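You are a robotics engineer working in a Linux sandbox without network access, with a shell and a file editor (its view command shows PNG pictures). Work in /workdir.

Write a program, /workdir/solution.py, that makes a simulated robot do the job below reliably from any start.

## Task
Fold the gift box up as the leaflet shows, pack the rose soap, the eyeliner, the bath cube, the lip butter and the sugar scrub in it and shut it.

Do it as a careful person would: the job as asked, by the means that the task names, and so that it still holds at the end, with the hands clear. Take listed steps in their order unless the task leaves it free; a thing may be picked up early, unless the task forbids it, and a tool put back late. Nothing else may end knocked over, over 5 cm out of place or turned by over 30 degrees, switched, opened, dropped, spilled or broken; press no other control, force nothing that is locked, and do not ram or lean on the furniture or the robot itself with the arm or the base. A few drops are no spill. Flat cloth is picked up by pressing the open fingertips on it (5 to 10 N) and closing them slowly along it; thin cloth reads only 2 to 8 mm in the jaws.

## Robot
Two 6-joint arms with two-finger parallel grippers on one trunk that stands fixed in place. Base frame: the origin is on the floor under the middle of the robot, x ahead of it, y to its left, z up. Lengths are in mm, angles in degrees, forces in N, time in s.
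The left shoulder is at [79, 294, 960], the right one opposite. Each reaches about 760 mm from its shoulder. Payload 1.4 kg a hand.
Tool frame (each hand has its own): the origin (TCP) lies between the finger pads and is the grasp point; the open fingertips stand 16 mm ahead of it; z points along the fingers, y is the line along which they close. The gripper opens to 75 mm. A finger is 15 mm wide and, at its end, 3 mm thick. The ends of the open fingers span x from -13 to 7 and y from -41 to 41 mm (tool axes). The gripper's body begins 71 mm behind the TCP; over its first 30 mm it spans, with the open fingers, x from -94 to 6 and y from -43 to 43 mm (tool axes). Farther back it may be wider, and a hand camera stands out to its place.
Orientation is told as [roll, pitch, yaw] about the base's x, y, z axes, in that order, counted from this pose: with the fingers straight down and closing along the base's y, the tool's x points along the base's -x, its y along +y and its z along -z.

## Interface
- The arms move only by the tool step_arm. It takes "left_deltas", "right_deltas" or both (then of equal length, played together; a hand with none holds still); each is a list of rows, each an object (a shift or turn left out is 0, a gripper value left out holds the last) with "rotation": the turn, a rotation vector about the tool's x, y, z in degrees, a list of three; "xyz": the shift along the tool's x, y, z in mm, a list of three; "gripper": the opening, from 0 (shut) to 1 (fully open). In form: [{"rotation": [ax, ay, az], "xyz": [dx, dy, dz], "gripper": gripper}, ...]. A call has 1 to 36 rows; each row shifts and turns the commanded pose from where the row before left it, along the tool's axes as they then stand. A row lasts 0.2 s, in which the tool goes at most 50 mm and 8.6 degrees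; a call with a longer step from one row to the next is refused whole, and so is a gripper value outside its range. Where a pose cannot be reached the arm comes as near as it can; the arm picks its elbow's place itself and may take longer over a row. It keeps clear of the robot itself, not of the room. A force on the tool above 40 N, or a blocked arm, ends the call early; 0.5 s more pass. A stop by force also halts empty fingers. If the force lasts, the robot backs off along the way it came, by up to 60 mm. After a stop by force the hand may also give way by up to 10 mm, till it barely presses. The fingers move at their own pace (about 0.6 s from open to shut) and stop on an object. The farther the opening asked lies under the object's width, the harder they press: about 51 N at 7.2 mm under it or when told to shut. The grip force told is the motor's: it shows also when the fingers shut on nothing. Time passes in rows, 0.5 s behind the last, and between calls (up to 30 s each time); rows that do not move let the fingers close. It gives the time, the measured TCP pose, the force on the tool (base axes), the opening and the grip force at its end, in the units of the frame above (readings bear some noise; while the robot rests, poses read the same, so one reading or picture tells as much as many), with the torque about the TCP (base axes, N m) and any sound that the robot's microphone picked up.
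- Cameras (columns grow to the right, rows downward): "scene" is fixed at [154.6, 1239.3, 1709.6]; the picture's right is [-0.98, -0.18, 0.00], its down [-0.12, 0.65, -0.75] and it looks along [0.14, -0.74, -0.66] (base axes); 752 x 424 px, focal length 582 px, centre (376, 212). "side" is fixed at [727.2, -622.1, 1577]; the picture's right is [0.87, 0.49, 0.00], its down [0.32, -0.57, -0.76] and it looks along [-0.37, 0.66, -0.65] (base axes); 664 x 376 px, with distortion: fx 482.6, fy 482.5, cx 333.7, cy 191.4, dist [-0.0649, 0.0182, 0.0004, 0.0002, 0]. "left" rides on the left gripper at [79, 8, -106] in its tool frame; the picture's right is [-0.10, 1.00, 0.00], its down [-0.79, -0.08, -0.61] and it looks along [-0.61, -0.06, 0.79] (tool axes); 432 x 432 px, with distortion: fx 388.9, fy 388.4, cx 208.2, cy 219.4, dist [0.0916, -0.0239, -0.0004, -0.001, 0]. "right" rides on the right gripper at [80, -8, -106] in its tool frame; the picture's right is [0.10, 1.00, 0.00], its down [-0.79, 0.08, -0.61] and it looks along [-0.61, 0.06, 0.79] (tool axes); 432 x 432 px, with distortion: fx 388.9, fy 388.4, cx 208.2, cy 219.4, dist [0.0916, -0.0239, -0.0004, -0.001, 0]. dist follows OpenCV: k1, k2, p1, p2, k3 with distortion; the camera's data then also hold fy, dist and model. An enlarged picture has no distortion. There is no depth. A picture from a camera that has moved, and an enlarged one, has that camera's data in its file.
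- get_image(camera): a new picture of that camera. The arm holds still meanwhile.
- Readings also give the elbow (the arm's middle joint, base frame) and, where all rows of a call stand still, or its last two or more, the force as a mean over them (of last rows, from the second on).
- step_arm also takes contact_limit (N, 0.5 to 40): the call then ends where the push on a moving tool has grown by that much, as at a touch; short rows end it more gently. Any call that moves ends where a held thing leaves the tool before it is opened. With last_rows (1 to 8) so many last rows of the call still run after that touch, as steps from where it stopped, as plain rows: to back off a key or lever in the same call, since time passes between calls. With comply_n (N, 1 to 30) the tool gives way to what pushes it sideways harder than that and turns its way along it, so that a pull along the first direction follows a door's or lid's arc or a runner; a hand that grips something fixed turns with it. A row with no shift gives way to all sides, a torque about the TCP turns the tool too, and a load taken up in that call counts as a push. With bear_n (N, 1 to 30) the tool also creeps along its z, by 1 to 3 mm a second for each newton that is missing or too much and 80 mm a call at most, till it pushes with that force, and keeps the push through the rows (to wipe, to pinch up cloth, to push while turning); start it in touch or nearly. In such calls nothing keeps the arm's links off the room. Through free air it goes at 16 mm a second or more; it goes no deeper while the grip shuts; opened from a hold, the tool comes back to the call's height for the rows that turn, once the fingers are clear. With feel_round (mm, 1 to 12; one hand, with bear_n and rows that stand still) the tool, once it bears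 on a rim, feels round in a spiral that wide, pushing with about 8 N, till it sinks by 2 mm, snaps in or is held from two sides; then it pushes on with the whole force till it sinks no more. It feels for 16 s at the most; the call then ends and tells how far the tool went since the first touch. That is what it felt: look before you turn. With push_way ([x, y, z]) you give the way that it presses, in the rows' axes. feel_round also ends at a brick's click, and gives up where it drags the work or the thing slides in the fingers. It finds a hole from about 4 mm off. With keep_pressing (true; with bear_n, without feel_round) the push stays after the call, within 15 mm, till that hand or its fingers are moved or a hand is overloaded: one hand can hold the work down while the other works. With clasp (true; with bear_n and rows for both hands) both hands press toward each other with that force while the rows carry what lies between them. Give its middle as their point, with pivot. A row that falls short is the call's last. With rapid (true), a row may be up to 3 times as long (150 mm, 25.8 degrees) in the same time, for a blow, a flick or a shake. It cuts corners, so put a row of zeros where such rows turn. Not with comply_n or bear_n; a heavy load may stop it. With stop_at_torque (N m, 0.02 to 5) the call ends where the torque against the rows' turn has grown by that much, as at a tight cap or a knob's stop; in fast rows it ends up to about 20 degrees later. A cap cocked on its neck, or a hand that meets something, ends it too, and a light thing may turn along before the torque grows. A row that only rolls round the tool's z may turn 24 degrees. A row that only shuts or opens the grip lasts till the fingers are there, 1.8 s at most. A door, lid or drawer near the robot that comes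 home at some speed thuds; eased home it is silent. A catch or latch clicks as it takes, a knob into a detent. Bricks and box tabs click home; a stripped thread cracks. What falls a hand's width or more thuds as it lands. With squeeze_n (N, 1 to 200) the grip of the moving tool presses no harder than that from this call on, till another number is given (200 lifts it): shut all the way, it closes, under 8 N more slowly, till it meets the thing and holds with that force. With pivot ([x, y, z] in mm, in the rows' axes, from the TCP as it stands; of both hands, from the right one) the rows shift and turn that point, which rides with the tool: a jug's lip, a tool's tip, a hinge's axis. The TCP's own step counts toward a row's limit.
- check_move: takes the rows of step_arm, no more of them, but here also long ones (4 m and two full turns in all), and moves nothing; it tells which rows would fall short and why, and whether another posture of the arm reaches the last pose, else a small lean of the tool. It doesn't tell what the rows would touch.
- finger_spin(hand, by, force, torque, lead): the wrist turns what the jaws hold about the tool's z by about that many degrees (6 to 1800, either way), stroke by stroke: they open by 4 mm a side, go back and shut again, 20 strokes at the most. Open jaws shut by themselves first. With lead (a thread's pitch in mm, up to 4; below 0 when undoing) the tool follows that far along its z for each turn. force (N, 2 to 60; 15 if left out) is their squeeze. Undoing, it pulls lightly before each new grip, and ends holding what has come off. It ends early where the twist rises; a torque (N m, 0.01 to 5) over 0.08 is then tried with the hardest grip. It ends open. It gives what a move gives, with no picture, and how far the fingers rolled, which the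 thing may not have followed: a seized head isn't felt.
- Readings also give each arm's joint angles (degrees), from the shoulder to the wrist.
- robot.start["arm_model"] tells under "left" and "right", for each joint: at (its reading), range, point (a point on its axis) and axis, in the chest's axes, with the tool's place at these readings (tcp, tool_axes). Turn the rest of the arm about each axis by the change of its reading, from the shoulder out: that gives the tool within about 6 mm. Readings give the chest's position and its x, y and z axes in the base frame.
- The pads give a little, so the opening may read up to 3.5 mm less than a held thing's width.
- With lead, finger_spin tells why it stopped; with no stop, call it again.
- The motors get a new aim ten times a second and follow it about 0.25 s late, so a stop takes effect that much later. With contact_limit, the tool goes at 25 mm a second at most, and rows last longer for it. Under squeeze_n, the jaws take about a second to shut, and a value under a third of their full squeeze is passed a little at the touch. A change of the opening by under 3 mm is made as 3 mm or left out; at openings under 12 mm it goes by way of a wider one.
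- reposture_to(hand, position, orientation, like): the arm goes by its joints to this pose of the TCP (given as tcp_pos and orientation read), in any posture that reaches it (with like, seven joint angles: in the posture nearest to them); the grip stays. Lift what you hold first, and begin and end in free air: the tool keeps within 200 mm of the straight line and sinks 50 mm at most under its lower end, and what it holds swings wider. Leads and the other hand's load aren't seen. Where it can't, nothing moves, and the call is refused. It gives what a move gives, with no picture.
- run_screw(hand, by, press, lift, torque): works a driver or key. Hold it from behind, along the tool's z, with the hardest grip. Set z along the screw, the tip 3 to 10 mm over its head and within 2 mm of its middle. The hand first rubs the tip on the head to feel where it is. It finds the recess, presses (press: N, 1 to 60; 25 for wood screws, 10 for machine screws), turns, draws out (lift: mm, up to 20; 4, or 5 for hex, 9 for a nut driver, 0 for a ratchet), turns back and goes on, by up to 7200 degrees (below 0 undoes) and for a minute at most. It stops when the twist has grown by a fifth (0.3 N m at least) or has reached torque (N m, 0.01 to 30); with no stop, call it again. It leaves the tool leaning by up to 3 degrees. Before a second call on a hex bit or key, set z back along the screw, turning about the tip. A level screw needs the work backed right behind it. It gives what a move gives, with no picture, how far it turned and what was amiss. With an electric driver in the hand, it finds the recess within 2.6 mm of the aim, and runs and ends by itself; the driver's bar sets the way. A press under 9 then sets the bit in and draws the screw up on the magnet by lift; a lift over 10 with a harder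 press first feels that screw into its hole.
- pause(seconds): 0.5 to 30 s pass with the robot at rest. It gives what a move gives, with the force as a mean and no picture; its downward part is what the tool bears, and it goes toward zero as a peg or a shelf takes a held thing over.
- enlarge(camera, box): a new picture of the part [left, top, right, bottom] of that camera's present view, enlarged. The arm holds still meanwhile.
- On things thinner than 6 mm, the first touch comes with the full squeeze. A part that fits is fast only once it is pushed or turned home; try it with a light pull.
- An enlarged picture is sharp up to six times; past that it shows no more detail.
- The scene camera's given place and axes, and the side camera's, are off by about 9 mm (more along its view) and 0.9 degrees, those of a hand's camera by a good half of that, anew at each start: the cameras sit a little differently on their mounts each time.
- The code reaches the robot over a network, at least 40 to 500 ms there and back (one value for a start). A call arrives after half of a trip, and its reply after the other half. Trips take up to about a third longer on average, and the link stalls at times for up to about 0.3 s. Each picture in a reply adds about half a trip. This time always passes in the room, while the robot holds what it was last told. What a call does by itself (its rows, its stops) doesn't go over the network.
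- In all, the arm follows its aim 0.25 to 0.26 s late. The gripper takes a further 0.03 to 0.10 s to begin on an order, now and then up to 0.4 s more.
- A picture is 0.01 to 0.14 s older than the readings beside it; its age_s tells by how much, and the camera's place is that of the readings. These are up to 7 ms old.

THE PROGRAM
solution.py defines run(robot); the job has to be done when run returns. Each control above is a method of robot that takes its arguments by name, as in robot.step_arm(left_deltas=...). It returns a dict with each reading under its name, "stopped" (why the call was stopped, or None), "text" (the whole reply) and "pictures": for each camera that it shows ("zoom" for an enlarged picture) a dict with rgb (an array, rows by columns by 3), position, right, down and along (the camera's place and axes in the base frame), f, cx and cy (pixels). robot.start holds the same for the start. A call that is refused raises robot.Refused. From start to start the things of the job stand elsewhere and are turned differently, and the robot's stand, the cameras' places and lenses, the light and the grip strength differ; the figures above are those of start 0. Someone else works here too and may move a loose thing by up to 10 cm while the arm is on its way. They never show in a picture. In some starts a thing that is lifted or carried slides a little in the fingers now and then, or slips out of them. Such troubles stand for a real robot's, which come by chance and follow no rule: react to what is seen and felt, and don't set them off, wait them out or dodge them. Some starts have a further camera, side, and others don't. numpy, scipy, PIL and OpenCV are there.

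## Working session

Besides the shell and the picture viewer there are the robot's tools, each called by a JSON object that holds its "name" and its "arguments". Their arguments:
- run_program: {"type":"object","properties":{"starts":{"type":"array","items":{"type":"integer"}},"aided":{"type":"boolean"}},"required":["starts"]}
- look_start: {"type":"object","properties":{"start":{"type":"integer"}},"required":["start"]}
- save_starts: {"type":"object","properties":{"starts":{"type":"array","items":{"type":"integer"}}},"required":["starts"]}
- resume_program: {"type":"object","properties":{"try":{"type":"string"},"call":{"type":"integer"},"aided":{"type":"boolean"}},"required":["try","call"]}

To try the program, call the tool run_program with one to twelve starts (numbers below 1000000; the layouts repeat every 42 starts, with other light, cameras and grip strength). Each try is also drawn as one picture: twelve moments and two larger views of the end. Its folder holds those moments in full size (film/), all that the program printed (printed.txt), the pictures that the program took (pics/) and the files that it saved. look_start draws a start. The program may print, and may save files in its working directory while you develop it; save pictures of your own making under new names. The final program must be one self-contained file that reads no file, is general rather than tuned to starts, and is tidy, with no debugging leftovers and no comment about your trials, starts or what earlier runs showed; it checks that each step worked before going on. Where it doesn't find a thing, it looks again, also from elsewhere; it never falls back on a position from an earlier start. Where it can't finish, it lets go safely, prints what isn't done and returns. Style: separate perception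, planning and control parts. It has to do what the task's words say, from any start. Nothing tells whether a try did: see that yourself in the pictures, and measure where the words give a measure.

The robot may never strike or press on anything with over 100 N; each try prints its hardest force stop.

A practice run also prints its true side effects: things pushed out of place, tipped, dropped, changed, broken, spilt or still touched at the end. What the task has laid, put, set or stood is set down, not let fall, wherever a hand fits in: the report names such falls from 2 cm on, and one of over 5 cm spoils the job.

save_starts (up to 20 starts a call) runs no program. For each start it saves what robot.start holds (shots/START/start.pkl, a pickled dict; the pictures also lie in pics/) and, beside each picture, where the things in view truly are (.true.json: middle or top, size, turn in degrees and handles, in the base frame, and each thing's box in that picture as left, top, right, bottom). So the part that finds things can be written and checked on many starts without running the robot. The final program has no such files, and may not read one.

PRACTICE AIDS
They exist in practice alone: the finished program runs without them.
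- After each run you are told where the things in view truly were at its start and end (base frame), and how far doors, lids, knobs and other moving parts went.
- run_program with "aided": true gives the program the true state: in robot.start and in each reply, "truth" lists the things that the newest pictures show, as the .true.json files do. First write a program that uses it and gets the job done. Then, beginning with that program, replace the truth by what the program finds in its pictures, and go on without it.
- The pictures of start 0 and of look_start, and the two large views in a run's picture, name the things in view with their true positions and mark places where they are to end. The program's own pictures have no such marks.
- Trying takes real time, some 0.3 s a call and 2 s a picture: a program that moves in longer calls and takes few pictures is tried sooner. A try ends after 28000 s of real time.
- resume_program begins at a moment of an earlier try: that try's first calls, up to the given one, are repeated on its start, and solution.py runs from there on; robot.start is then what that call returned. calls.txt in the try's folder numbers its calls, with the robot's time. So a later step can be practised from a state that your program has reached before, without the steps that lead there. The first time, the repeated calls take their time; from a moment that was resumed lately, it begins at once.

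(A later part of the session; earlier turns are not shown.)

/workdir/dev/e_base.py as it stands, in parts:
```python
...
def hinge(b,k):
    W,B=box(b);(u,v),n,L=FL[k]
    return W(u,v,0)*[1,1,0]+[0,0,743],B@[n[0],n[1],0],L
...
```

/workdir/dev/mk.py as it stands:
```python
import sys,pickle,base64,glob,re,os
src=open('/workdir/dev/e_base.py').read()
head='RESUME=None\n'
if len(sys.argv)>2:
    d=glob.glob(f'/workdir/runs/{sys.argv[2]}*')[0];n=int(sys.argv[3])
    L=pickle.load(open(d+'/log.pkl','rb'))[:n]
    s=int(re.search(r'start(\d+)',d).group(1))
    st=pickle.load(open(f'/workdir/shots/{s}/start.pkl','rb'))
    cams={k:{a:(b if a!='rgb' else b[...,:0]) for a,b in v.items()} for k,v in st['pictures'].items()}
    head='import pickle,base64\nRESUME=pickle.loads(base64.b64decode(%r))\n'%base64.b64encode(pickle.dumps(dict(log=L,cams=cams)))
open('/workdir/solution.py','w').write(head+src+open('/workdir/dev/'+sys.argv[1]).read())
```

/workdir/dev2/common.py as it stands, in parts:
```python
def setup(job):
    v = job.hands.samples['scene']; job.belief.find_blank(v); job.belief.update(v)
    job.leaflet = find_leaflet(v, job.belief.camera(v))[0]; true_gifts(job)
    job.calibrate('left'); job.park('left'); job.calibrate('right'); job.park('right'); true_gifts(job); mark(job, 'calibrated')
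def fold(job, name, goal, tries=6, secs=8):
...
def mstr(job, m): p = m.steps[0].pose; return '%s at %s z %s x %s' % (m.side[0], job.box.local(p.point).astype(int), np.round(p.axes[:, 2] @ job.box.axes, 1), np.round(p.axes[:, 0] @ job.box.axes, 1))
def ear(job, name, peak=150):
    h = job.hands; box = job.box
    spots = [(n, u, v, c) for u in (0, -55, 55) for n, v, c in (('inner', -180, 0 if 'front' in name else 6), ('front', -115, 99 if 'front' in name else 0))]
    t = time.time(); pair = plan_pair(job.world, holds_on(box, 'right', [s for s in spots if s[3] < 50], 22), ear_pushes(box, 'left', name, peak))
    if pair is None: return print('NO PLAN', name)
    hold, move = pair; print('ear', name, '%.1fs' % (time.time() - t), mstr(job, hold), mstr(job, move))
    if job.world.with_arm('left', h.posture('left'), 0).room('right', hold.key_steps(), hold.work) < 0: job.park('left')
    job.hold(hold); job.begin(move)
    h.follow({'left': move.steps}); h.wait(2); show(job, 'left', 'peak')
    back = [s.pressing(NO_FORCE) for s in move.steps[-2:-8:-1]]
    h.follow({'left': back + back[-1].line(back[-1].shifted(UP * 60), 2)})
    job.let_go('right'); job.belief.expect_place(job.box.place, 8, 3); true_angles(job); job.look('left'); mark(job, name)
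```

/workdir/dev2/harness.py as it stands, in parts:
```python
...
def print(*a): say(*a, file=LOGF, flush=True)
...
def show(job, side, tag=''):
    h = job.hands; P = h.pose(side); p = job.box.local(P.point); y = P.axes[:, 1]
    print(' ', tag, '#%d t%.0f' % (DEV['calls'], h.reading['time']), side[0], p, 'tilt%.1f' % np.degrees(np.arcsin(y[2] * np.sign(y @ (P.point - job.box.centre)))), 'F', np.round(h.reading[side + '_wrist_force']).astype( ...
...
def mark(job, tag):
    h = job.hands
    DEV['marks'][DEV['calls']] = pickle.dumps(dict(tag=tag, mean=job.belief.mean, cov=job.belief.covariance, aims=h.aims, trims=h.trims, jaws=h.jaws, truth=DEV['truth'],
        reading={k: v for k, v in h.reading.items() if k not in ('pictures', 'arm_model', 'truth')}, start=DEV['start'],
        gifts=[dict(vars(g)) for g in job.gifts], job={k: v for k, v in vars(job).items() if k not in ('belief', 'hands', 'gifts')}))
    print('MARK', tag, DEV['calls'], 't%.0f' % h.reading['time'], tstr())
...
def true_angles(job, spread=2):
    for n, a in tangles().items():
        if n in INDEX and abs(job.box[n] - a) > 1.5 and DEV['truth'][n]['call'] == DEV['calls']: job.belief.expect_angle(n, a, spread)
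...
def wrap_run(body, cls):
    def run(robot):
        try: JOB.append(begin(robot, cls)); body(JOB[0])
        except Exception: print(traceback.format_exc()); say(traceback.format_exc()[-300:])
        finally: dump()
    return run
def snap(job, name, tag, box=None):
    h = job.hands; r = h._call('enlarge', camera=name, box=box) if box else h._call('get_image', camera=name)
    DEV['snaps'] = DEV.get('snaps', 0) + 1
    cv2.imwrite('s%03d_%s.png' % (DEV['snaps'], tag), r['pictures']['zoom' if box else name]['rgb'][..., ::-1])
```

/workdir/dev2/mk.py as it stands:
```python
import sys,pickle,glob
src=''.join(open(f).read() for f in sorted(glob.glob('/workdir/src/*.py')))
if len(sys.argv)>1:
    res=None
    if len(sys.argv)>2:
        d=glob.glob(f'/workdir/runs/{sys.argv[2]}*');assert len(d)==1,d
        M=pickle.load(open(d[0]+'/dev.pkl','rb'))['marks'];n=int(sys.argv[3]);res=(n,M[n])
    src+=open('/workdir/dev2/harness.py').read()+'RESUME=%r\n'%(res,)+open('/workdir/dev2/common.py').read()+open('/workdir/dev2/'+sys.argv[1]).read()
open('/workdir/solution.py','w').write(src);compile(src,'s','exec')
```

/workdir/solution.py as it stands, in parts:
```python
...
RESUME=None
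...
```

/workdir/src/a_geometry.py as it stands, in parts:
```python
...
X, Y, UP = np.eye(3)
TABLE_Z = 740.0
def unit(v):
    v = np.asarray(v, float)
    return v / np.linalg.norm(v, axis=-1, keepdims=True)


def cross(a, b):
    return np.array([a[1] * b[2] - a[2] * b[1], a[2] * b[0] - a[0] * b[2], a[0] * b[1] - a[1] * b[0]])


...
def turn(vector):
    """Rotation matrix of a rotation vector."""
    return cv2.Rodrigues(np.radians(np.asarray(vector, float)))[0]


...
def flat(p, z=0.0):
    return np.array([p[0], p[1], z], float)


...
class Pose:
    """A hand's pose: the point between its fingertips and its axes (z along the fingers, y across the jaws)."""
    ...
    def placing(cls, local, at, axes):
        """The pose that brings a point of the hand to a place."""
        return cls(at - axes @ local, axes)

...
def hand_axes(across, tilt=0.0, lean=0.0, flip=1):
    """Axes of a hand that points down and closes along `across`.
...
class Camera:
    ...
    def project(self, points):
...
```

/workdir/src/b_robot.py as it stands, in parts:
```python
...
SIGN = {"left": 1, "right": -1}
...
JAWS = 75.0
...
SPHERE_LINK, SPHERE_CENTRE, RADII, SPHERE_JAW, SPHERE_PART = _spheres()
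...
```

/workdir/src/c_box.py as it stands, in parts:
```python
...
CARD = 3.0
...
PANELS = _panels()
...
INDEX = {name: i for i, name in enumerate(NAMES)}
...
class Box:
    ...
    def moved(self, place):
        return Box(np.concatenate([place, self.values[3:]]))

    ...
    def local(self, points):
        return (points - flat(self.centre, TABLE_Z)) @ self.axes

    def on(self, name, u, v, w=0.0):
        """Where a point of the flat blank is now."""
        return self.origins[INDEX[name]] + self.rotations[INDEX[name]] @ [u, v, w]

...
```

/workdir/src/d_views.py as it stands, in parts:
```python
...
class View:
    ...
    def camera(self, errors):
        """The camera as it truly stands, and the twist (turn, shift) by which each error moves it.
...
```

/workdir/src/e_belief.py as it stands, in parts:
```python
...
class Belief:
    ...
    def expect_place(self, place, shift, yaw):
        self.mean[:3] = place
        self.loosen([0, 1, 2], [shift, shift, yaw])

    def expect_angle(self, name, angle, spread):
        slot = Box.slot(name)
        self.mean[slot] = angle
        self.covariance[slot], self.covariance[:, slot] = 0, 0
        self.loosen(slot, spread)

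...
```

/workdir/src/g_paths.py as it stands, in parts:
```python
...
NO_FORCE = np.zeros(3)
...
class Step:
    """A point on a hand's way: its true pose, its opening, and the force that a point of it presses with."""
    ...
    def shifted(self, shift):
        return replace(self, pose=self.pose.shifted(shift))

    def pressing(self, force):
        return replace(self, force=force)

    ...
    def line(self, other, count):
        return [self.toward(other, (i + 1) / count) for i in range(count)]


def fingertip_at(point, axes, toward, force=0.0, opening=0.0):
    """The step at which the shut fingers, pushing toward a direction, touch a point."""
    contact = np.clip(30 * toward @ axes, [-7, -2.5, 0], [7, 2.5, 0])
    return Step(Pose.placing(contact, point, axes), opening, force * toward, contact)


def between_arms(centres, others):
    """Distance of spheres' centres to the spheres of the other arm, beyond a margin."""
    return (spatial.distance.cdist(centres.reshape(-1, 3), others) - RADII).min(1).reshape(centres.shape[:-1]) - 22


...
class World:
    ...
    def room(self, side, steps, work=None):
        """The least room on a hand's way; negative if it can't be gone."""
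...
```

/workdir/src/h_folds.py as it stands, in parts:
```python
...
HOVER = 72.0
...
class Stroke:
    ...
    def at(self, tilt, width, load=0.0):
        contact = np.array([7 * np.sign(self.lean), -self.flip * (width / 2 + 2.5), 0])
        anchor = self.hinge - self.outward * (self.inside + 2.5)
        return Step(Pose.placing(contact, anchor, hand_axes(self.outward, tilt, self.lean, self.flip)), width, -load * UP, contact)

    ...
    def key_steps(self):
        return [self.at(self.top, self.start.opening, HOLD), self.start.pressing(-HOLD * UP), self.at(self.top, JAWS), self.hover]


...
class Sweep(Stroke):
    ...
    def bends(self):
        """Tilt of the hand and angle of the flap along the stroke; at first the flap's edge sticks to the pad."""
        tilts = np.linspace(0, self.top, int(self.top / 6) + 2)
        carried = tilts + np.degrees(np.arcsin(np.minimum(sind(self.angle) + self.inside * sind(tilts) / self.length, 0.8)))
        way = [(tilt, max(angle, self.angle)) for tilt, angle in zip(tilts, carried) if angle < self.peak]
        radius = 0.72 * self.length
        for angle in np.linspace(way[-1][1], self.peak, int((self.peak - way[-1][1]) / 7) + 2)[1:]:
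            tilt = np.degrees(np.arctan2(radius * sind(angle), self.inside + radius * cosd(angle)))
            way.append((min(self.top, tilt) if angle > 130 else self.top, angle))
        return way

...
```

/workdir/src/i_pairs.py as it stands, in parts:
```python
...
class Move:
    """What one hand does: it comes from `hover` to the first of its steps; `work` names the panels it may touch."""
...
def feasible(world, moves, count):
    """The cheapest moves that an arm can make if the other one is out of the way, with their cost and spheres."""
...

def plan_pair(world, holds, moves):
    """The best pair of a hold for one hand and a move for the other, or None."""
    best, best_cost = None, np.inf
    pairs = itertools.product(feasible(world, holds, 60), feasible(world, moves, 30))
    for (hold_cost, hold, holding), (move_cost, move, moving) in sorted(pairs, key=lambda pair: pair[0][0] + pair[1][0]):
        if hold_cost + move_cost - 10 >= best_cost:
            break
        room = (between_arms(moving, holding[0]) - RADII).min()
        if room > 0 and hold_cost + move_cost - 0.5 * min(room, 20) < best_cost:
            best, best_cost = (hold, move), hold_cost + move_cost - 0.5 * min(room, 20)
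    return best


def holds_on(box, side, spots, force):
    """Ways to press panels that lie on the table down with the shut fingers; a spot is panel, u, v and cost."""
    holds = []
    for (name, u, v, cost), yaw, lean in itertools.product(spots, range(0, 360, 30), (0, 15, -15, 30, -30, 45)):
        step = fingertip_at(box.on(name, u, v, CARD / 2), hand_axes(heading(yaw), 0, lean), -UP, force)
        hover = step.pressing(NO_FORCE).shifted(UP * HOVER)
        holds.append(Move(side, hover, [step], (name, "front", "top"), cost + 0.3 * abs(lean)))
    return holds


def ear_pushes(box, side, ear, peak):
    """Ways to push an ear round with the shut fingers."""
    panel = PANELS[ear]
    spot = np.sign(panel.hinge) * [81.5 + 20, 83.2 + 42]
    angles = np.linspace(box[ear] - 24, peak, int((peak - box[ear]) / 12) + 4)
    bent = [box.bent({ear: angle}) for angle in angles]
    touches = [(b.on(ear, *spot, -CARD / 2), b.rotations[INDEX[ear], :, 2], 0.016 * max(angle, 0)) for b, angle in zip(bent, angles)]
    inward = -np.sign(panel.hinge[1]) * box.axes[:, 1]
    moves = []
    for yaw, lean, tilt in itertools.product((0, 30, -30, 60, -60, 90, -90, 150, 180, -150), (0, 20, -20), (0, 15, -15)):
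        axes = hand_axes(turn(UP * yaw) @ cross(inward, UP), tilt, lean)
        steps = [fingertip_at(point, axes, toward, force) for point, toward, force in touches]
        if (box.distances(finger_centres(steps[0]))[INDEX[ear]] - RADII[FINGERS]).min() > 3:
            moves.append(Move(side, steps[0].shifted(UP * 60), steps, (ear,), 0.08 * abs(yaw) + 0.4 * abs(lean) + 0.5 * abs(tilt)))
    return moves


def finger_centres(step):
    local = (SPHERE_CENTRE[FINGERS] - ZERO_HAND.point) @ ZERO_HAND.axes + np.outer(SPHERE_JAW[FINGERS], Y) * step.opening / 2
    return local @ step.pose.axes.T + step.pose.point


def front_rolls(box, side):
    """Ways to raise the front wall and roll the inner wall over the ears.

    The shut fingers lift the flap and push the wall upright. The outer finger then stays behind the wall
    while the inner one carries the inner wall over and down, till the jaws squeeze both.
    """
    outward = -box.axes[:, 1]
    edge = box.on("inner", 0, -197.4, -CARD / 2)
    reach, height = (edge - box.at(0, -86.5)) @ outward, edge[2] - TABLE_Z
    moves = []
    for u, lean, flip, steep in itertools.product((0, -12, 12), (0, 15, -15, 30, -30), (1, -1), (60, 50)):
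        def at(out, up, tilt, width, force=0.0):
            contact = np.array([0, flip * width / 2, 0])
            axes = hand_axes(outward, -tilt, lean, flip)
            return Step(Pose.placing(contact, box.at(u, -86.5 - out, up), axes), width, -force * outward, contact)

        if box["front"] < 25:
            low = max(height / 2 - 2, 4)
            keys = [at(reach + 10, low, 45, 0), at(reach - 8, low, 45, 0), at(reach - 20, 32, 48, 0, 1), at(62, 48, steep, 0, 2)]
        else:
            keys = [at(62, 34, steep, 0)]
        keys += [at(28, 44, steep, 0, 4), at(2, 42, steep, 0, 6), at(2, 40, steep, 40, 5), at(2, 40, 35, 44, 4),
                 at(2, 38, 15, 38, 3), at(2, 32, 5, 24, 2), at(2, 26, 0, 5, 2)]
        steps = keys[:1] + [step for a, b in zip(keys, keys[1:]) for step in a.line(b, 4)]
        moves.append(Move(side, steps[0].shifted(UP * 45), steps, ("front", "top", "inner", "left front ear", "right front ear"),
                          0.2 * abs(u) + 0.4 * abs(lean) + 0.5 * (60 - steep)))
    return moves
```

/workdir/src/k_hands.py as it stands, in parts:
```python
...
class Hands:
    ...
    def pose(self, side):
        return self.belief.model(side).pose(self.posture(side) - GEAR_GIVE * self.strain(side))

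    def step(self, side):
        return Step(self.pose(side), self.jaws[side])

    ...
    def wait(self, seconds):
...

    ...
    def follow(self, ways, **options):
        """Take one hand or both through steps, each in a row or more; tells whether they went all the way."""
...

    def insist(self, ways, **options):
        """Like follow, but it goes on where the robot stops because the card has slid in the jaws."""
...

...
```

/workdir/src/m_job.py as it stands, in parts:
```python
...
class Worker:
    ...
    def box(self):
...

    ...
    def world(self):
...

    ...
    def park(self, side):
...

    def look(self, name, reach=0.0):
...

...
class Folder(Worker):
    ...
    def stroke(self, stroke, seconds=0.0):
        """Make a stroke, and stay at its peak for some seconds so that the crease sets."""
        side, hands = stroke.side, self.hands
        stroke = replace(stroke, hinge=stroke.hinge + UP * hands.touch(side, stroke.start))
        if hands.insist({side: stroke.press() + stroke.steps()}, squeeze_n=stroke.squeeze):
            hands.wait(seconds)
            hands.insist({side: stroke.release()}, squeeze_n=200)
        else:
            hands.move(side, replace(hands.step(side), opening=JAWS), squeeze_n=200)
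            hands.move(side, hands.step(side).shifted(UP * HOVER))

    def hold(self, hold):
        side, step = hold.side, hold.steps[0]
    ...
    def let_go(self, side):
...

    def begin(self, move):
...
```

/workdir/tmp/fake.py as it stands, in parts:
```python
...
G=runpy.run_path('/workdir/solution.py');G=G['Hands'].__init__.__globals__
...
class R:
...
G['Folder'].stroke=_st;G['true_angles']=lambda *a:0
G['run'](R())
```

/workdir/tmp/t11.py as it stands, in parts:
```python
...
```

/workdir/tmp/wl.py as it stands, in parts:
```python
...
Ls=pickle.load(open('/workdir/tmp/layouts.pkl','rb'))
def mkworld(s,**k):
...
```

```bash
cd /workdir
python3 - <<'E'
p='src/g_paths.py';s=open(p).read()
s=s.replace('''def fingertip_at(point, axes, toward, force=0.0, opening=0.0):
    """The step at which the shut fingers, pushing toward a direction, touch a point."""
    contact = np.clip(30 * toward @ axes, [-7, -2.5, 0], [7, 2.5, 0])
    return Step(Pose.placing(contact, point, axes), opening, force * toward, contact)
''','''def finger_lead(axes, toward, depth):
    """How far the shut fingers, at a depth behind their end, stand ahead of that end in a direction."""
    way = toward @ axes
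    return depth * (0.84 * max(-way[0], 0) + 0.16 * abs(way[1]) - way[2])


def fingertip_at(point, axes, toward, force=0.0):
    """The step at which the shut fingers, pushing toward a direction, touch a point."""
    contact = np.clip(30 * toward @ axes, [-7, -2.5, 0], [7, 2.5, 0])
    return Step(Pose.placing(contact, point, axes), 0.0, force * toward, contact)
''')
open(p,'w').write(s)
p='src/i_pairs.py';s=open(p).read()
a=s.index('def ear_pushes');b=s.index('def front_rolls')
s=s[:a]+'''def ear_pushes(box, side, ear, peak):
    """Ways to push an ear round with the shut fingers.

    At first the fingertips lead and push low, or else the side wall would tip in and jam the ear on the card below.
    """
    signs = np.sign(PANELS[ear].hinge)
    angles = np.linspace(box[ear] - 24, peak, int((peak - box[ear]) / 12) + 4)
    bent = [box.bent({ear: angle}) for angle in angles]
    touches = [(b.on(ear, *signs * [81.5 + 12, 83.2 + 44], -CARD / 2), b.rotations[INDEX[ear], :, 2]) for b in bent]
    outward, inward = signs[0] * box.axes[:, 0], -signs[1] * box.axes[:, 1]
    moves = []
    for yaw, lean, slant in itertools.product((0, 25, -25, 50, -50, 75, -75, 100, -100), (0, 15, -15, 30), (0, 12, 24, 36)):
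        upright = hand_axes(turn(UP * yaw) @ cross(inward, UP), 0, lean)
        steps, leads = [], []
        for angle, (point, toward) in zip(angles, touches):
            axes = turn(cross(UP, outward) * slant * np.clip((100 - angle) / 70, 0, 1)) @ upright
            leads.append(finger_lead(axes, toward, 38))
            steps.append(fingertip_at(point - toward * max(leads[-1], 0), axes, toward, 0.01 * max(angle, 0)))
        leads = np.array(leads)
        if leads[np.abs(angles - 15) < 25].max(initial=-2) < -1 and leads.max() < 20:
            cost = 0.06 * abs(yaw) + 0.3 * abs(lean) + 0.2 * slant + 0.5 * leads.max()
            moves.append(Move(side, steps[0].shifted(-60 * steps[0].pose.axes[:, 2]), steps, (ear,), cost))
    return moves


'''+s[b:]
open(p,'w').write(s)
p='src/m_job.py';s=open(p).read()
s=s.replace('''        else:
            hands.move(side, replace(hands.step(side), opening=JAWS), squeeze_n=200)
            hands.move(side, hands.step(side).shifted(UP * HOVER))
''','''        else:
            here = hands.step(side)
            opened = replace(here, opening=JAWS).shifted(UP * (JAWS - here.opening) / 2 * abs(here.pose.axes[2, 1]) + 5 * UP)
            hands.insist({side: here.line(opened, 5) + opened.line(replace(stroke.hover, opening=JAWS), 6)}, squeeze_n=200)
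''')
open(p,'w').write(s)
p='src/h_folds.py';s=open(p).read()
s=s.replace("tilts = np.linspace(0, self.top, int(self.top / 6) + 2)","tilts = np.linspace(0, self.top, int(self.top / 4) + 2)").replace("int((self.peak - way[-1][1]) / 7) + 2)[1:]","int((self.peak - way[-1][1]) / 5) + 2)[1:]")
open(p,'w').write(s)
p='dev2/common.py';s=open(p).read()
s=s.replace("def ear(job, name, peak=150):","def ear(job, name, peak=145):")
s=s.replace("spots = [(n, u, v, c) for u in (0, -55, 55) for n, v, c in (('inner', -180, 0 if 'front' in name else 6), ('front', -115, 99 if 'front' in name else 0))]",
"spots = [('front', u, -120, 0) for u in (0, -45, 45) if not ('front' in name and u * PANELS[name].hinge[0] > 0)]")
s+='''def roll(job):
    h = job.hands; box = job.box
    spots = [('base', u, v, 0.1 * abs(v - 20) + 0.1 * abs(u)) for u in (0, -30, 30) for v in (20, 45, 0)]
    t = time.time(); pair = plan_pair(job.world, holds_on(box, 'left', spots, 26), front_rolls(box, 'right'))
    if pair is None: return print('NO PLAN roll')
    hold, move = pair; print('roll %.1fs' % (time.time() - t), mstr(job, hold), mstr(job, move), move.cost)
    job.park('right'); job.hold(hold); job.begin(move); show(job, 'right', 'begun')
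    for i in range(1, len(move.steps), 4):
        if not h.insist({'right': move.steps[i:i + 4]}): break
        snap(job, 'scene', 'roll', zoom(job))
    st = h.step('right'); op = replace(st, opening=40)
    h.insist({'right': [op, op, op] + op.line(op.shifted(UP * 60), 3)}); job.let_go('left')
    job.belief.expect_place(job.box.place, 8, 3); true_angles(job); job.look('right'); mark(job, 'roll')
def zoom(job, name='scene', r=60, v=-70):
    c = job.belief.camera(job.hands.samples[name]).project(job.box.at(0, v, 30)); return [int(c[0] - r * 1.4), int(c[1] - r), int(c[0] + r * 1.4), int(c[1] + r)]
'''
open(p,'w').write(s)
E
cat > dev2/x4.py <<'E'
def body(job):
    if RESUME is None: setup(job)
    fold(job, 'inner', 14)
    for name in ('left side', 'right side'): fold(job, name, 74)
    for name in ('left back ear', 'right back ear', 'right front ear', 'left front ear'): ear(job, name)
    roll(job)
run = wrap_run(body, Folder)
E
cat >> tmp/fake.py <<'E'
E
python3 - <<'E'
p='/workdir/tmp/fake.py';s=open(p).read()
s=s.replace("G['run'](R())","""_b=G['Folder'].begin
def _bg(job,m):
    _b(job,m)
    if len(m.work)==1 and 'ear' in m.work[0]: job.belief.expect_angle(m.work[0],87,2)
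G['Folder'].begin=_bg
G['run'](R())""")
open(p,'w').write(s)
E
python3 dev2/mk.py x4.py && for s in 41 18 4; do python3 tmp/fake.py $s; grep -E "^[a-zA-Z]" tmp/log.txt | grep -v -E "MARK|Pry|Sweep" | sed -E 's/ +/ /g'| cut -c1-200; done; python3 -c "
exec(open('/workdir/tmp/wl.py').read())
for s in (41,18,4,28): print(s,Ls[s]['box'])"
```

```text
NO PLAN left back ear
NO PLAN right back ear
NO PLAN right front ear
NO PLAN left front ear
roll 0.3s l at [-4 14 4] z [-0.2 -0.2 -1. ] x [-0.6 -0.8 0.3] r at [ 12 -203 9] z [-0. 0.7 -0.7] x [-1. 0. 0.] 2.4000000000000004
LIMIT [42.5 75.9 17.3 84.6 88.1 35.8]
LIMIT [42.5 74.7 14.5 88.7 88.1 35.8]
NO PLAN left back ear
NO PLAN right back ear
NO PLAN right front ear
NO PLAN left front ear
roll 0.3s l at [-4 14 4] z [-0.2 -0.2 -1. ] x [-0.6 -0.8 0.3] r at [ 11 -203 9] z [-0. 0.7 -0.7] x [-1. -0. 0.] 2.4000000000000004
NO PLAN left back ear
NO PLAN right back ear
NO PLAN right front ear
NO PLAN left front ear
roll 0.4s l at [ 0 45 3] z [ 0. 0. -1.] x [-0.9 -0.4 0. ] r at [ 0 -203 9] z [ 0.5 0.6 -0.6] x [-0.9 0.4 -0.4] 12.0
41 [411.0, 112.0, 10.0]
18 [385.0, 137.0, 7.0]
4 [408.0, 129.0, 10.0]
28 [392.0, 109.0, -7.0]
```

```bash
cd /workdir; cat > tmp/t21.py <<'E'
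exec(open('/workdir/tmp/wl.py').read())
w=mkworld(41,**{'left side':78,'right side':78,'inner':18,'top':1})
for e in ('left back ear','right front ear'):
    m=ear_pushes(w.box,'left',e,145);print(len(m),len(feasible(w,m,30)))
    for x in sorted(m,key=lambda m:m.cost)[:5]: print(round(x.cost,1),[round(w.room('left',[s],x.work)) for s in x.key_steps()],w.box.local(x.steps[0].pose.point))
h=holds_on(w.box,'right',[('front',0,-120,0)],22);print(len(feasible(w,h,60)))
E
python3 tmp/t21.py; grep -n "spots" dev2/common.py
```

```text
24 0
7.6 [-67, -52, -49, -48, -54, -66, -80] [-105.   122.     8.3]
9.2 [-22, -5, 5, 4, 0, -9, -48] [-108.4  114.2    7. ]
10.0 [-77, -58, -53, -50, -54, -66, -107] [-104.5  121.3    8. ]
10.4 [-18, 6, 8, 6, 0, -9, -30] [-115.1  111.2    6.1]
10.9 [-40, -26, -29, -34, -44, -56, -38] [-104.8  120.6    8.8]
24 0
7.6 [-93, -87, -68, -38, 17, 6, -114] [ 105.  -122.     8.3]
9.2 [-124, -118, -86, -39, 17, 14, -148] [ 108.4 -114.2    7. ]
10.0 [-128, -122, -90, -43, 17, 6, -152] [ 104.5 -121.3    8. ]
10.4 [-89, -82, -63, -33, 17, 14, -111] [ 115.1 -111.2    6.1]
10.9 [-138, -133, -110, -69, -46, -42, -162] [ 104.8 -120.6    8.8]
31
21:    spots = [('front', u, -120, 0) for u in (0, -45, 45) if not ('front' in name and u * PANELS[name].hinge[0] > 0)]
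22:    t = time.time(); pair = plan_pair(job.world, holds_on(box, 'right', [s for s in spots if s[3] < 50], 22), ear_pushes(box, 'left', name, peak))
33:    spots = [('base', u, v, 0.1 * abs(v - 20) + 0.1 * abs(u)) for u in (0, -30, 30) for v in (20, 45, 0)]
34:    t = time.time(); pair = plan_pair(job.world, holds_on(box, 'left', spots, 26), front_rolls(box, 'right'))
```

```bash
cd /workdir; python3 - <<'E'
p='src/i_pairs.py';s=open(p).read()
a=s.index('    outward, inward = signs[0]');b=s.index('def front_rolls')
s=s[:a]+'''    outward, inward = signs[0] * box.axes[:, 0], -signs[1] * box.axes[:, 1]
    moves = []
    for yaw, lean, slant in itertools.product(range(-120, 121, 20), (0, 12, -12, 24), (0, 8, 16, 24)):
        upright = hand_axes(turn(UP * yaw) @ cross(inward, UP), 0, lean)
        slanted = [turn(cross(UP, outward) * slant * np.clip((100 - angle) / 70, 0, 1)) @ upright for angle in angles]
        early = max(finger_lead(axes, unit(flat(toward)), 38) for axes, (_, toward) in zip(slanted[1:5], touches[1:]))
        leads = [max(finger_lead(axes, toward, 38), 0) for axes, (_, toward) in zip(slanted, touches)]
        if early < 8 and max(leads) < 22:
            steps = [fingertip_at(point - toward * lead, axes, toward, 0.01 * max(angle, 0))
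                     for (point, toward), lead, axes, angle in zip(touches, leads, slanted, angles)]
            cost = 0.2 * abs(lean) + 0.1 * slant + 0.4 * max(leads[5:], default=0) + 2 * max(early + 2, 0)
            moves.append(Move(side, steps[0].shifted(UP * 60), steps, (ear,), cost))
    return moves


'''+s[b:]
open(p,'w').write(s)
E
cat > tmp/t21.py <<'E'
exec(open('/workdir/tmp/wl.py').read())
import time
w=mkworld(41,**{'left side':78,'right side':78,'inner':18,'top':1});w=replace(w,gifts=[])
for pl in ((400,110,5),(440,150,0),(400,180,15),(440,100,-10)):
  w=replace(w,box=w.box.moved(pl));print(pl)
  for e in ('left back ear','right back ear','left front ear','right front ear'):
    o=[]
    for side in SIGN:
      t=time.time();m=ear_pushes(w.box,side,e,145);f=feasible(w,m,30);o.append('%s n%d/%d %s %.1fs'%(side,len(f),len(m),np.round([x[1].cost for x in f[:1]]),time.time()-t))
    print('  ',e,o)
E
python3 tmp/t21.py
```

```text
(400, 110, 5)
   left back ear ['left n5/89 [13.] 0.1s', 'right n4/89 [14.] 0.1s']
   right back ear ['left n30/89 [7.] 0.1s', 'right n0/89 [] 0.1s']
   left front ear ['left n30/89 [3.] 0.2s', 'right n4/89 [12.] 0.1s']
   right front ear ['left n0/89 [] 0.1s', 'right n0/89 [] 0.1s']
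(440, 150, 0)
   left back ear ['left n24/89 [3.] 0.1s', 'right n0/89 [] 0.1s']
   right back ear ['left n5/89 [20.] 0.1s', 'right n0/89 [] 0.1s']
   left front ear ['left n30/89 [3.] 0.1s', 'right n6/89 [12.] 0.1s']
   right front ear ['left n0/89 [] 0.1s', 'right n0/89 [] 0.1s']
(400, 180, 15)
   left back ear ['left n2/89 [24.] 0.1s', 'right n0/89 [] 0.1s']
   right back ear ['left n30/89 [3.] 0.1s', 'right n0/89 [] 0.1s']
   left front ear ['left n30/89 [3.] 0.1s', 'right n5/89 [12.] 0.1s']
   right front ear ['left n4/89 [28.] 0.1s', 'right n0/89 [] 0.1s']
(440, 100, -10)
   left back ear ['left n30/89 [3.] 0.1s', 'right n0/89 [] 0.1s']
   right back ear ['left n0/89 [] 0.1s', 'right n0/89 [] 0.1s']
   left front ear ['left n30/89 [3.] 0.2s', 'right n5/89 [12.] 0.1s']
   right front ear ['left n0/89 [] 0.1s', 'right n1/89 [18.] 0.1s']
```

```bash
cd /workdir; python3 - <<'E'
p='src/i_pairs.py';s=open(p).read()
s=s.replace("if early < 8 and max(leads) < 22:","if max(leads) < 26:").replace("0.4 * max(leads[5:], default=0) + 2 * max(early + 2, 0)","0.4 * max(leads[5:], default=0) + max(early + 2, 0)")
s=s.replace("range(-120, 121, 20), (0, 12, -12, 24), (0, 8, 16, 24))","range(-120, 121, 20), (0, 12, -12, 24), (0, 8, 16, -10))").replace("0.1 * slant","0.1 * abs(slant)")
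open(p,'w').write(s)
E
python3 tmp/t21.py; sed -i "s/fold(job, name, 74)/fold(job, name, 70, secs=4)/" dev2/x4.py; python3 dev2/mk.py x4.py && for s in 41 18 4; do python3 tmp/fake.py $s; grep -E "^[a-zA-Z]" tmp/log.txt | grep -v -E "MARK|Pry|Sweep" | sed -E 's/ +/ /g'| cut -c1-200; done
```

```text
(400, 110, 5)
   left back ear ['left n10/111 [8.] 0.1s', 'right n3/111 [15.] 0.1s']
   right back ear ['left n30/111 [5.] 0.2s', 'right n0/111 [] 0.1s']
   left front ear ['left n30/111 [3.] 0.2s', 'right n4/111 [13.] 0.1s']
   right front ear ['left n11/111 [26.] 0.1s', 'right n9/111 [20.] 0.1s']
(440, 150, 0)
   left back ear ['left n27/111 [4.] 0.2s', 'right n0/111 [] 0.1s']
   right back ear ['left n30/111 [12.] 0.1s', 'right n0/111 [] 0.1s']
   left front ear ['left n30/111 [3.] 0.2s', 'right n9/111 [13.] 0.1s']
   right front ear ['left n7/111 [30.] 0.1s', 'right n0/111 [] 0.1s']
(400, 180, 15)
   left back ear ['left n5/111 [14.] 0.1s', 'right n0/111 [] 0.1s']
   right back ear ['left n30/111 [3.] 0.2s', 'right n0/111 [] 0.1s']
   left front ear ['left n30/111 [3.] 0.2s', 'right n7/111 [16.] 0.1s']
   right front ear ['left n29/111 [20.] 0.2s', 'right n0/111 [] 0.1s']
(440, 100, -10)
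   left back ear ['left n30/111 [4.] 0.2s', 'right n0/111 [] 0.1s']
   right back ear ['left n17/111 [20.] 0.1s', 'right n0/111 [] 0.1s']
   left front ear ['left n30/111 [3.] 0.2s', 'right n11/111 [11.] 0.1s']
   right front ear ['left n0/111 [] 0.1s', 'right n10/111 [11.] 0.1s']
ear left back ear 0.2s r at [ 0 -120 2] z [ 0. 0. -1.] x [-0.9 -0.4 0. ] l at [-128 107 2] z [ 0.2 0.2 -1. ] x [-0.3 -0.9 -0.3]
ear right back ear 0.3s r at [ 0 -120 2] z [ 0. 0. -1.] x [-0.8 0.6 0. ] l at [107 118 9] z [-0.3 -0. -1. ] x [-0.3 -0.9 0.1]
NO PLAN right front ear
NO PLAN left front ear
roll 0.4s l at [ 0 45 3] z [ 0. 0. -1.] x [-0.9 -0.4 0. ] r at [ 0 -203 9] z [ 0.5 0.6 -0.6] x [-0.9 0.4 -0.4] 12.0
ear left back ear 0.2s r at [ 0 -119 3] z [ 0. 0. -1.] x [-0.9 -0.4 0. ] l at [-124 107 4] z [ 0.1 -0. -1. ] x [-0. -1. 0.]
ear right back ear 0.3s r at [ 0 -119 3] z [ 0. 0. -1.] x [-0.8 0.6 0. ] l at [107 118 9] z [-0.3 0. -1. ] x [-0.3 -0.9 0.1]
NO PLAN right front ear
NO PLAN left front ear
NO PLAN roll
ear left back ear 0.2s r at [ 0 -119 3] z [ 0. 0. -1.] x [-1. 0.2 0. ] l at [-126 106 5] z [ 0.1 -0.2 -1. ] x [-0. -1. 0.2]
ear right back ear 0.3s r at [ 0 -119 3] z [ 0. 0. -1.] x [-0.8 0.6 0. ] l at [116 114 8] z [ 0. 0. -1.] x [-0.3 -0.9 0. ]
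NO PLAN right front ear
NO PLAN left front ear
roll 0.4s l at [ 0 45 3] z [ 0. 0. -1.] x [-0.9 -0.4 0. ] r at [ 0 -203 9] z [ 0.5 0.6 -0.6] x [-0.9 0.4 -0.4] 12.0
```

```bash
cd /workdir; python3 - <<'E'
p='src/i_pairs.py';s=open(p).read()
s=s.replace("""    outward, inward = signs[0]""","""    touches = [(flat(point, max(point[2], TABLE_Z + 11)), toward) for point, toward in touches]
    outward, inward = signs[0]""")
s=s.replace("step = fingertip_at(box.on(name, u, v, CARD / 2), hand_axes","step = fingertip_at(box.at(u, v, CARD), hand_axes")
s=s.replace('''        room = (between_arms(moving, holding[0]) - RADII).min()
''','''        room = (between_arms(moving, holding[0]) - RADII).min() if hold.side != move.side else -1
''')
s=s.replace('''def plan_pair(world, holds, moves):
    """The best pair of a hold for one hand and a move for the other, or None."""
    best, best_cost = None, np.inf
    pairs = itertools.product(feasible(world, holds, 60), feasible(world, moves, 30))
''','''def plan_pair(world, holds, moves):
    """The best pair of a hold for one hand and a move for the other, or None."""
    best, best_cost, pairs = None, np.inf, []
    for side in SIGN:
        if found := feasible(world, [move for move in moves if move.side == side], 30):
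            pairs += itertools.product(feasible(world, [hold for hold in holds if hold.side != side], 90), found)
''').replace("(between_arms(moving, holding[0]) - RADII).min() if hold.side != move.side else -1","(between_arms(moving, holding[0]) - RADII).min()")
open(p,'w').write(s)
p='dev2/common.py';s=open(p).read()
a=s.index('def ear(');b=s.index('def roll(')
s=s[:a]+'''def ear(job, name, peak=145):
    h = job.hands; box = job.box; s = np.sign(PANELS[name].hinge[0])
    if 'front' in name: holds = holds_on(box, 'right', [('inner', -55 * s, -175, 10), ('inner', -20 * s, -185, 10)], 22) + holds_on(box, 'left', [('base', -30 * s, 40, 0), ('back', 0, 125, 0), ('lid', 0, 170, 3)], 22)
    else: holds = holds_on(box, 'right', [('front', u, -120, 0) for u in (0, -45, 45)], 22)
    t = time.time(); pair = plan_pair(job.world, holds, [m for side in SIGN for m in ear_pushes(box, side, name, peak)])
    if pair is None: return print('NO PLAN', name)
    hold, move = pair; side = move.side; print('ear', name, '%.1fs' % (time.time() - t), mstr(job, hold), mstr(job, move), int(move.cost))
    if job.world.room(hold.side, hold.key_steps(), hold.work) < 0: job.park(side)
    job.hold(hold); job.begin(move)
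    h.follow({side: move.steps}); h.wait(2); show(job, side, 'peak')
    back = [s.pressing(NO_FORCE) for s in move.steps[-2:-7:-1]]
    h.follow({side: back + back[-1].line(back[-1].shifted(UP * 60), 2)})
    job.let_go(hold.side); job.belief.expect_place(job.box.place, 8, 3); true_angles(job); job.look(side); mark(job, name)
'''+s[b:]
open(p,'w').write(s)
E
python3 dev2/mk.py x4.py && for s in 41 18 4; do python3 tmp/fake.py $s; grep -E "^[a-zA-Z]" tmp/log.txt | grep -v -E "MARK|Pry|Sweep" | sed -E 's/ +/ /g'| cut -c1-200; done
```

```text
ear left back ear 0.4s r at [ 0 -120 3] z [ 0. 0. -1.] x [-1. 0.2 0. ] l at [-126 106 7] z [ 0.1 -0.2 -1. ] x [-0. -1. 0.2] 17
ear right back ear 0.4s r at [ 0 -120 3] z [ 0. 0. -1.] x [-0.8 0.6 0. ] l at [107 118 10] z [-0.3 -0. -1. ] x [-0.3 -0.9 0.1] 2
ear right front ear 0.5s l at [ 0 170 3] z [ 0. 0. -1.] x [-0.6 -0.8 0. ] r at [ 121 -111 8] z [ 0.2 0. -1. ] x [-0.3 0.9 -0.1] 20
ear left front ear 0.6s l at [ 0 170 3] z [ 0. 0. -1.] x [-0.6 -0.8 0. ] r at [-115 -119 9] z [ 0.1 0.1 -1. ] x [ 0.9 -0.5 0. ] 13
roll 0.5s l at [ 0 45 3] z [ 0. 0. -1.] x [-0.9 -0.4 0. ] r at [ 0 -203 9] z [ 0.5 0.6 -0.6] x [-0.9 0.4 -0.4] 12.0
ear left back ear 0.3s r at [ 0 -120 3] z [ 0. 0. -1.] x [-0.9 -0.4 0. ] l at [-124 107 6] z [ 0.1 -0. -1. ] x [-0. -1. 0.] 13
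ear right back ear 0.4s r at [ 0 -120 3] z [ 0. 0. -1.] x [-0.8 0.6 0. ] l at [107 118 10] z [-0.3 0. -1. ] x [-0.3 -0.9 0.1] 2
ear right front ear 0.5s l at [ 0 170 3] z [ 0. 0. -1.] x [-0.6 -0.8 0. ] r at [ 120 -113 9] z [ 0.1 0.2 -1. ] x [-0.4 0.9 0.1] 19
ear left front ear 0.6s l at [ 0 170 3] z [ 0. 0. -1.] x [-0.6 -0.8 0. ] r at [-115 -119 9] z [ 0.1 0.1 -1. ] x [ 0.9 -0.5 0. ] 13
NO PLAN roll
ear left back ear 0.3s r at [ 0 -119 3] z [ 0. 0. -1.] x [-1. 0.2 0. ] l at [-126 106 7] z [ 0.1 -0.2 -1. ] x [-0. -1. 0.2] 17
ear right back ear 0.4s r at [ 0 -119 3] z [ 0. 0. -1.] x [-0.8 0.6 0. ] l at [116 114 9] z [ 0. 0. -1.] x [-0.3 -0.9 0. ] 11
ear right front ear 0.5s l at [ 0 169 3] z [ 0. 0. -1.] x [-0.6 -0.8 0. ] r at [ 127 -113 10] z [ 0.4 0.2 -0.9] x [-0.8 -0.5 -0.4] 30
ear left front ear 0.5s l at [ 0 169 3] z [ 0. 0. -1.] x [-0.6 -0.8 0. ] r at [-115 -119 9] z [ 0.1 0.1 -1. ] x [ 0.9 -0.5 0. ] 13
roll 0.5s l at [ 0 45 3] z [ 0. 0. -1.] x [-0.9 -0.4 0. ] r at [ 0 -203 9] z [ 0.5 0.6 -0.6] x [-0.9 0.4 -0.4] 12.0
```

{"name": "run_program", "arguments": {"starts": [41,4], "aided": true}}

```text
start 41: the program ran to its end; ended at 330 s after 180 calls; force stops 2, the hardest at 44 N; side effects: none; picture: runs/033_start41/film.png
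truly, at the start (base frame, mm): gift box middle [411.0, 112.0, 741.0], turned 10.0 degrees; rose soap middle [337.0, -253.0, 750.0], turned -133.0 degrees; gift box inside top [410.0, 114.0, 743.0], turned 10.0 degrees; eyeliner middle [428.0, -165.0, 749.0], turned 24.0 degrees; bath cube middle [513.0, -164.0, 750.0], turned 62.0 degrees; lip butter middle [505.0, -251.0, 749.0], turned 114.0 degrees; sugar scrub middle [630.0, -242.0, 750.0], turned 136.0 degrees; gift box left front ear middle [323.0, -17.0, 741.0], turned to -0.0 degrees (shut 90.0, open 0.0); gift box left side middle [304.0, 94.0, 741.0], turned to -0.0 degrees (shut 90.0, open 0.0); gift box front wall middle [430.0, 1.0, 741.0], turned to -0.0 degrees (shut 90.0, open 0.0); gift box wall top middle [435.0, -29.0, 741.0], turned to -0.0 degrees (shut 90.0, open 0.0); gift box left back ear middle [285.0, 205.0, 741.0], turned to 0.0 degrees (shut 90.0, open 0.0); gift box inner wall middle [440.0, -58.0, 741.0], turned to -0.0 degrees (shut 90.0, open 0.0); gift box back wall middle [392.0, 224.0, 741.0], turned to -0.0 degrees (shut 90.0, open 0.0); gift box right front ear middle [536.0, 19.0, 741.0], turned to -0.0 degrees (shut 90.0, open 0.0); gift box right side middle [517.0, 130.0, 741.0], turned to -0.0 degrees (shut 90.0, open 0.0)
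truly, at the end (base frame, mm): gift box middle [448.0, 111.0, 742.0], turned 14.0 degrees; rose soap middle [337.0, -253.0, 750.0], turned -133.0 degrees; gift box inside top [447.0, 112.0, 743.0], turned 14.0 degrees; eyeliner middle [428.0, -165.0, 749.0], turned 24.0 degrees; bath cube middle [513.0, -164.0, 750.0], turned 62.0 degrees; lip butter middle [505.0, -251.0, 749.0], turned 114.0 degrees; sugar scrub middle [630.0, -242.0, 750.0], turned 136.0 degrees; gift box left front ear middle [406.0, 10.0, 777.0], turned to 80.4 degrees (shut 90.0, open 0.0); gift box left back ear middle [365.0, 180.0, 777.0], turned to 83.7 degrees (shut 90.0, open 0.0); gift box right back ear middle [485.0, 210.0, 774.0], turned to 79.9 degrees (shut 90.0, open 0.0); gift box front wall middle [474.0, 0.0, 741.0], turned to -0.0 degrees (shut 90.0, open 0.0); gift box back wall middle [421.0, 221.0, 742.0], turned to 0.0 degrees (shut 90.0, open 0.0); gift box inner wall middle [485.0, -45.0, 765.0], turned to 51.5 degrees (shut 90.0, open 0.0); gift box wall top middle [481.0, -29.0, 742.0], turned to 7.0 degrees (shut 90.0, open 0.0); gift box left side middle [359.0, 89.0, 766.0], turned to 68.7 degrees (shut 90.0, open 0.0); gift box right side middle [533.0, 131.0, 767.0], turned to 76.8 degrees (shut 90.0, open 0.0)
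truly, parts that move: gift box left front ear turns from 90 (shut) to 0 (open) degrees: -0 at the start, -1.4 to 143.9 on the way, 80.4 at the end; gift box left side turns from 90 (shut) to 0 (open) degrees: -0 at the start, -0 to 133 on the way, 68.7 at the end; gift box front wall turns from 90 (shut) to 0 (open) degrees: -0 at the start, -0.1 to 2 on the way, -0 at the end; gift box wall top turns from 90 (shut) to 0 (open) degrees: -0 at the start, -0 to 25 on the way, 7 at the end; gift box left back ear turns from 90 (shut) to 0 (open) degrees: 0 at the start, -1.4 to 149.5 on the way, 83.7 at the end; gift box inner wall turns from 90 (shut) to 0 (open) degrees: -0 at the start, -0 to 88.5 on the way, 51.5 at the end; gift box back wall turns from 90 (shut) to 0 (open) degrees: -0 at the start, -0.2 to -0 on the way, 0 at the end; gift box right front ear turns from 90 (shut) to 0 (open) degrees: -0 at the start, -3.5 to -0 on the way, -1 at the end

start 4: the program ran to its end; ended at 321 s after 166 calls; force stops 0; side effects: gift inner is still touched; picture: runs/033_start4/film.png
truly, at the start (base frame, mm): gift box middle [408.0, 129.0, 741.0], turned 10.0 degrees; rose soap middle [372.0, -152.0, 750.0], turned -37.0 degrees; gift box inside top [408.0, 131.0, 743.0], turned 10.0 degrees; eyeliner middle [457.0, -295.0, 749.0], turned -119.0 degrees; bath cube middle [518.0, -200.0, 750.0], turned 8.0 degrees; lip butter middle [617.0, -216.0, 749.0], turned -14.0 degrees; sugar scrub middle [325.0, -222.0, 750.0], turned 90.0 degrees; gift box left side middle [301.0, 111.0, 741.0], turned to -0.0 degrees (shut 90.0, open 0.0); gift box left front ear middle [321.0, 0.0, 741.0], turned to -0.0 degrees (shut 90.0, open 0.0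); gift box front wall middle [428.0, 18.0, 741.0], turned to -0.0 degrees (shut 90.0, open 0.0); gift box left back ear middle [282.0, 221.0, 741.0], turned to 0.0 degrees (shut 90.0, open 0.0); gift box wall top middle [433.0, -12.0, 741.0], turned to -0.0 degrees (shut 90.0, open 0.0); gift box back wall middle [388.0, 241.0, 741.0], turned to -0.0 degrees (shut 90.0, open 0.0); gift box inner wall middle [438.0, -41.0, 741.0], turned to -0.0 degrees (shut 90.0, open 0.0); gift box right side middle [514.0, 148.0, 741.0], turned to -0.0 degrees (shut 90.0, open 0.0); gift box right front ear middle [534.0, 37.0, 741.0], turned to -0.0 degrees (shut 90.0, open 0.0)
truly, at the end (base frame, mm): gift box middle [420.0, 145.0, 742.0], turned 11.0 degrees; rose soap middle [372.0, -152.0, 750.0], turned -37.0 degrees; gift box inside top [419.0, 146.0, 743.0], turned 11.0 degrees; eyeliner middle [457.0, -295.0, 749.0], turned -119.0 degrees; bath cube middle [518.0, -200.0, 750.0], turned 8.0 degrees; lip butter middle [617.0, -216.0, 749.0], turned -14.0 degrees; sugar scrub middle [325.0, -222.0, 750.0], turned 90.0 degrees; gift box inner wall middle [432.0, 76.0, 823.0], turned to 25.0 degrees (shut 90.0, open 0.0); gift box wall top middle [435.0, 62.0, 798.0], turned to 7.3 degrees (shut 90.0, open 0.0); gift box front wall middle [435.0, 60.0, 768.0], turned to 91.6 degrees (shut 90.0, open 0.0); gift box back wall middle [399.0, 256.0, 741.0], turned to -0.0 degrees (shut 90.0, open 0.0); gift box left front ear middle [355.0, 53.0, 781.0], turned to 99.7 degrees (shut 90.0, open 0.0); gift box right side middle [525.0, 164.0, 750.0], turned to 17.6 degrees (shut 90.0, open 0.0); gift box left side middle [321.0, 126.0, 760.0], turned to 43.8 degrees (shut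 90.0, open 0.0); gift box right back ear middle [504.0, 275.0, 750.0], turned to 1.1 degrees (shut 90.0, open 0.0); gift box left back ear middle [299.0, 237.0, 759.0], turned to -1.2 degrees (shut 90.0, open 0.0)
truly, parts that move: gift box left side turns from 90 (shut) to 0 (open) degrees: -0 at the start, -0 to 138.8 on the way, 43.8 at the end; gift box left front ear turns from 90 (shut) to 0 (open) degrees: -0 at the start, -6.1 to 156 on the way, 99.7 at the end; gift box front wall turns from 90 (shut) to 0 (open) degrees: -0 at the start, -4.1 to 135.4 on the way, 91.6 at the end; gift box left back ear turns from 90 (shut) to 0 (open) degrees: 0 at the start, -6.2 to 0.1 on the way, -1.2 at the end; gift box wall top turns from 90 (shut) to 0 (open) degrees: -0 at the start, -0.1 to 19.4 on the way, 7.3 at the end; gift box back wall turns from 90 (shut) to 0 (open) degrees: -0 at the start, -0 to 2.2 on the way, -0 at the end; gift box inner wall turns from 90 (shut) to 0 (open) degrees: -0 at the start, -0 to 48.8 on the way, 25 at the end; gift box right side turns from 90 (shut) to 0 (open) degrees: -0 at the start, -0 to 53.5 on the way, 17.6 at the end
```

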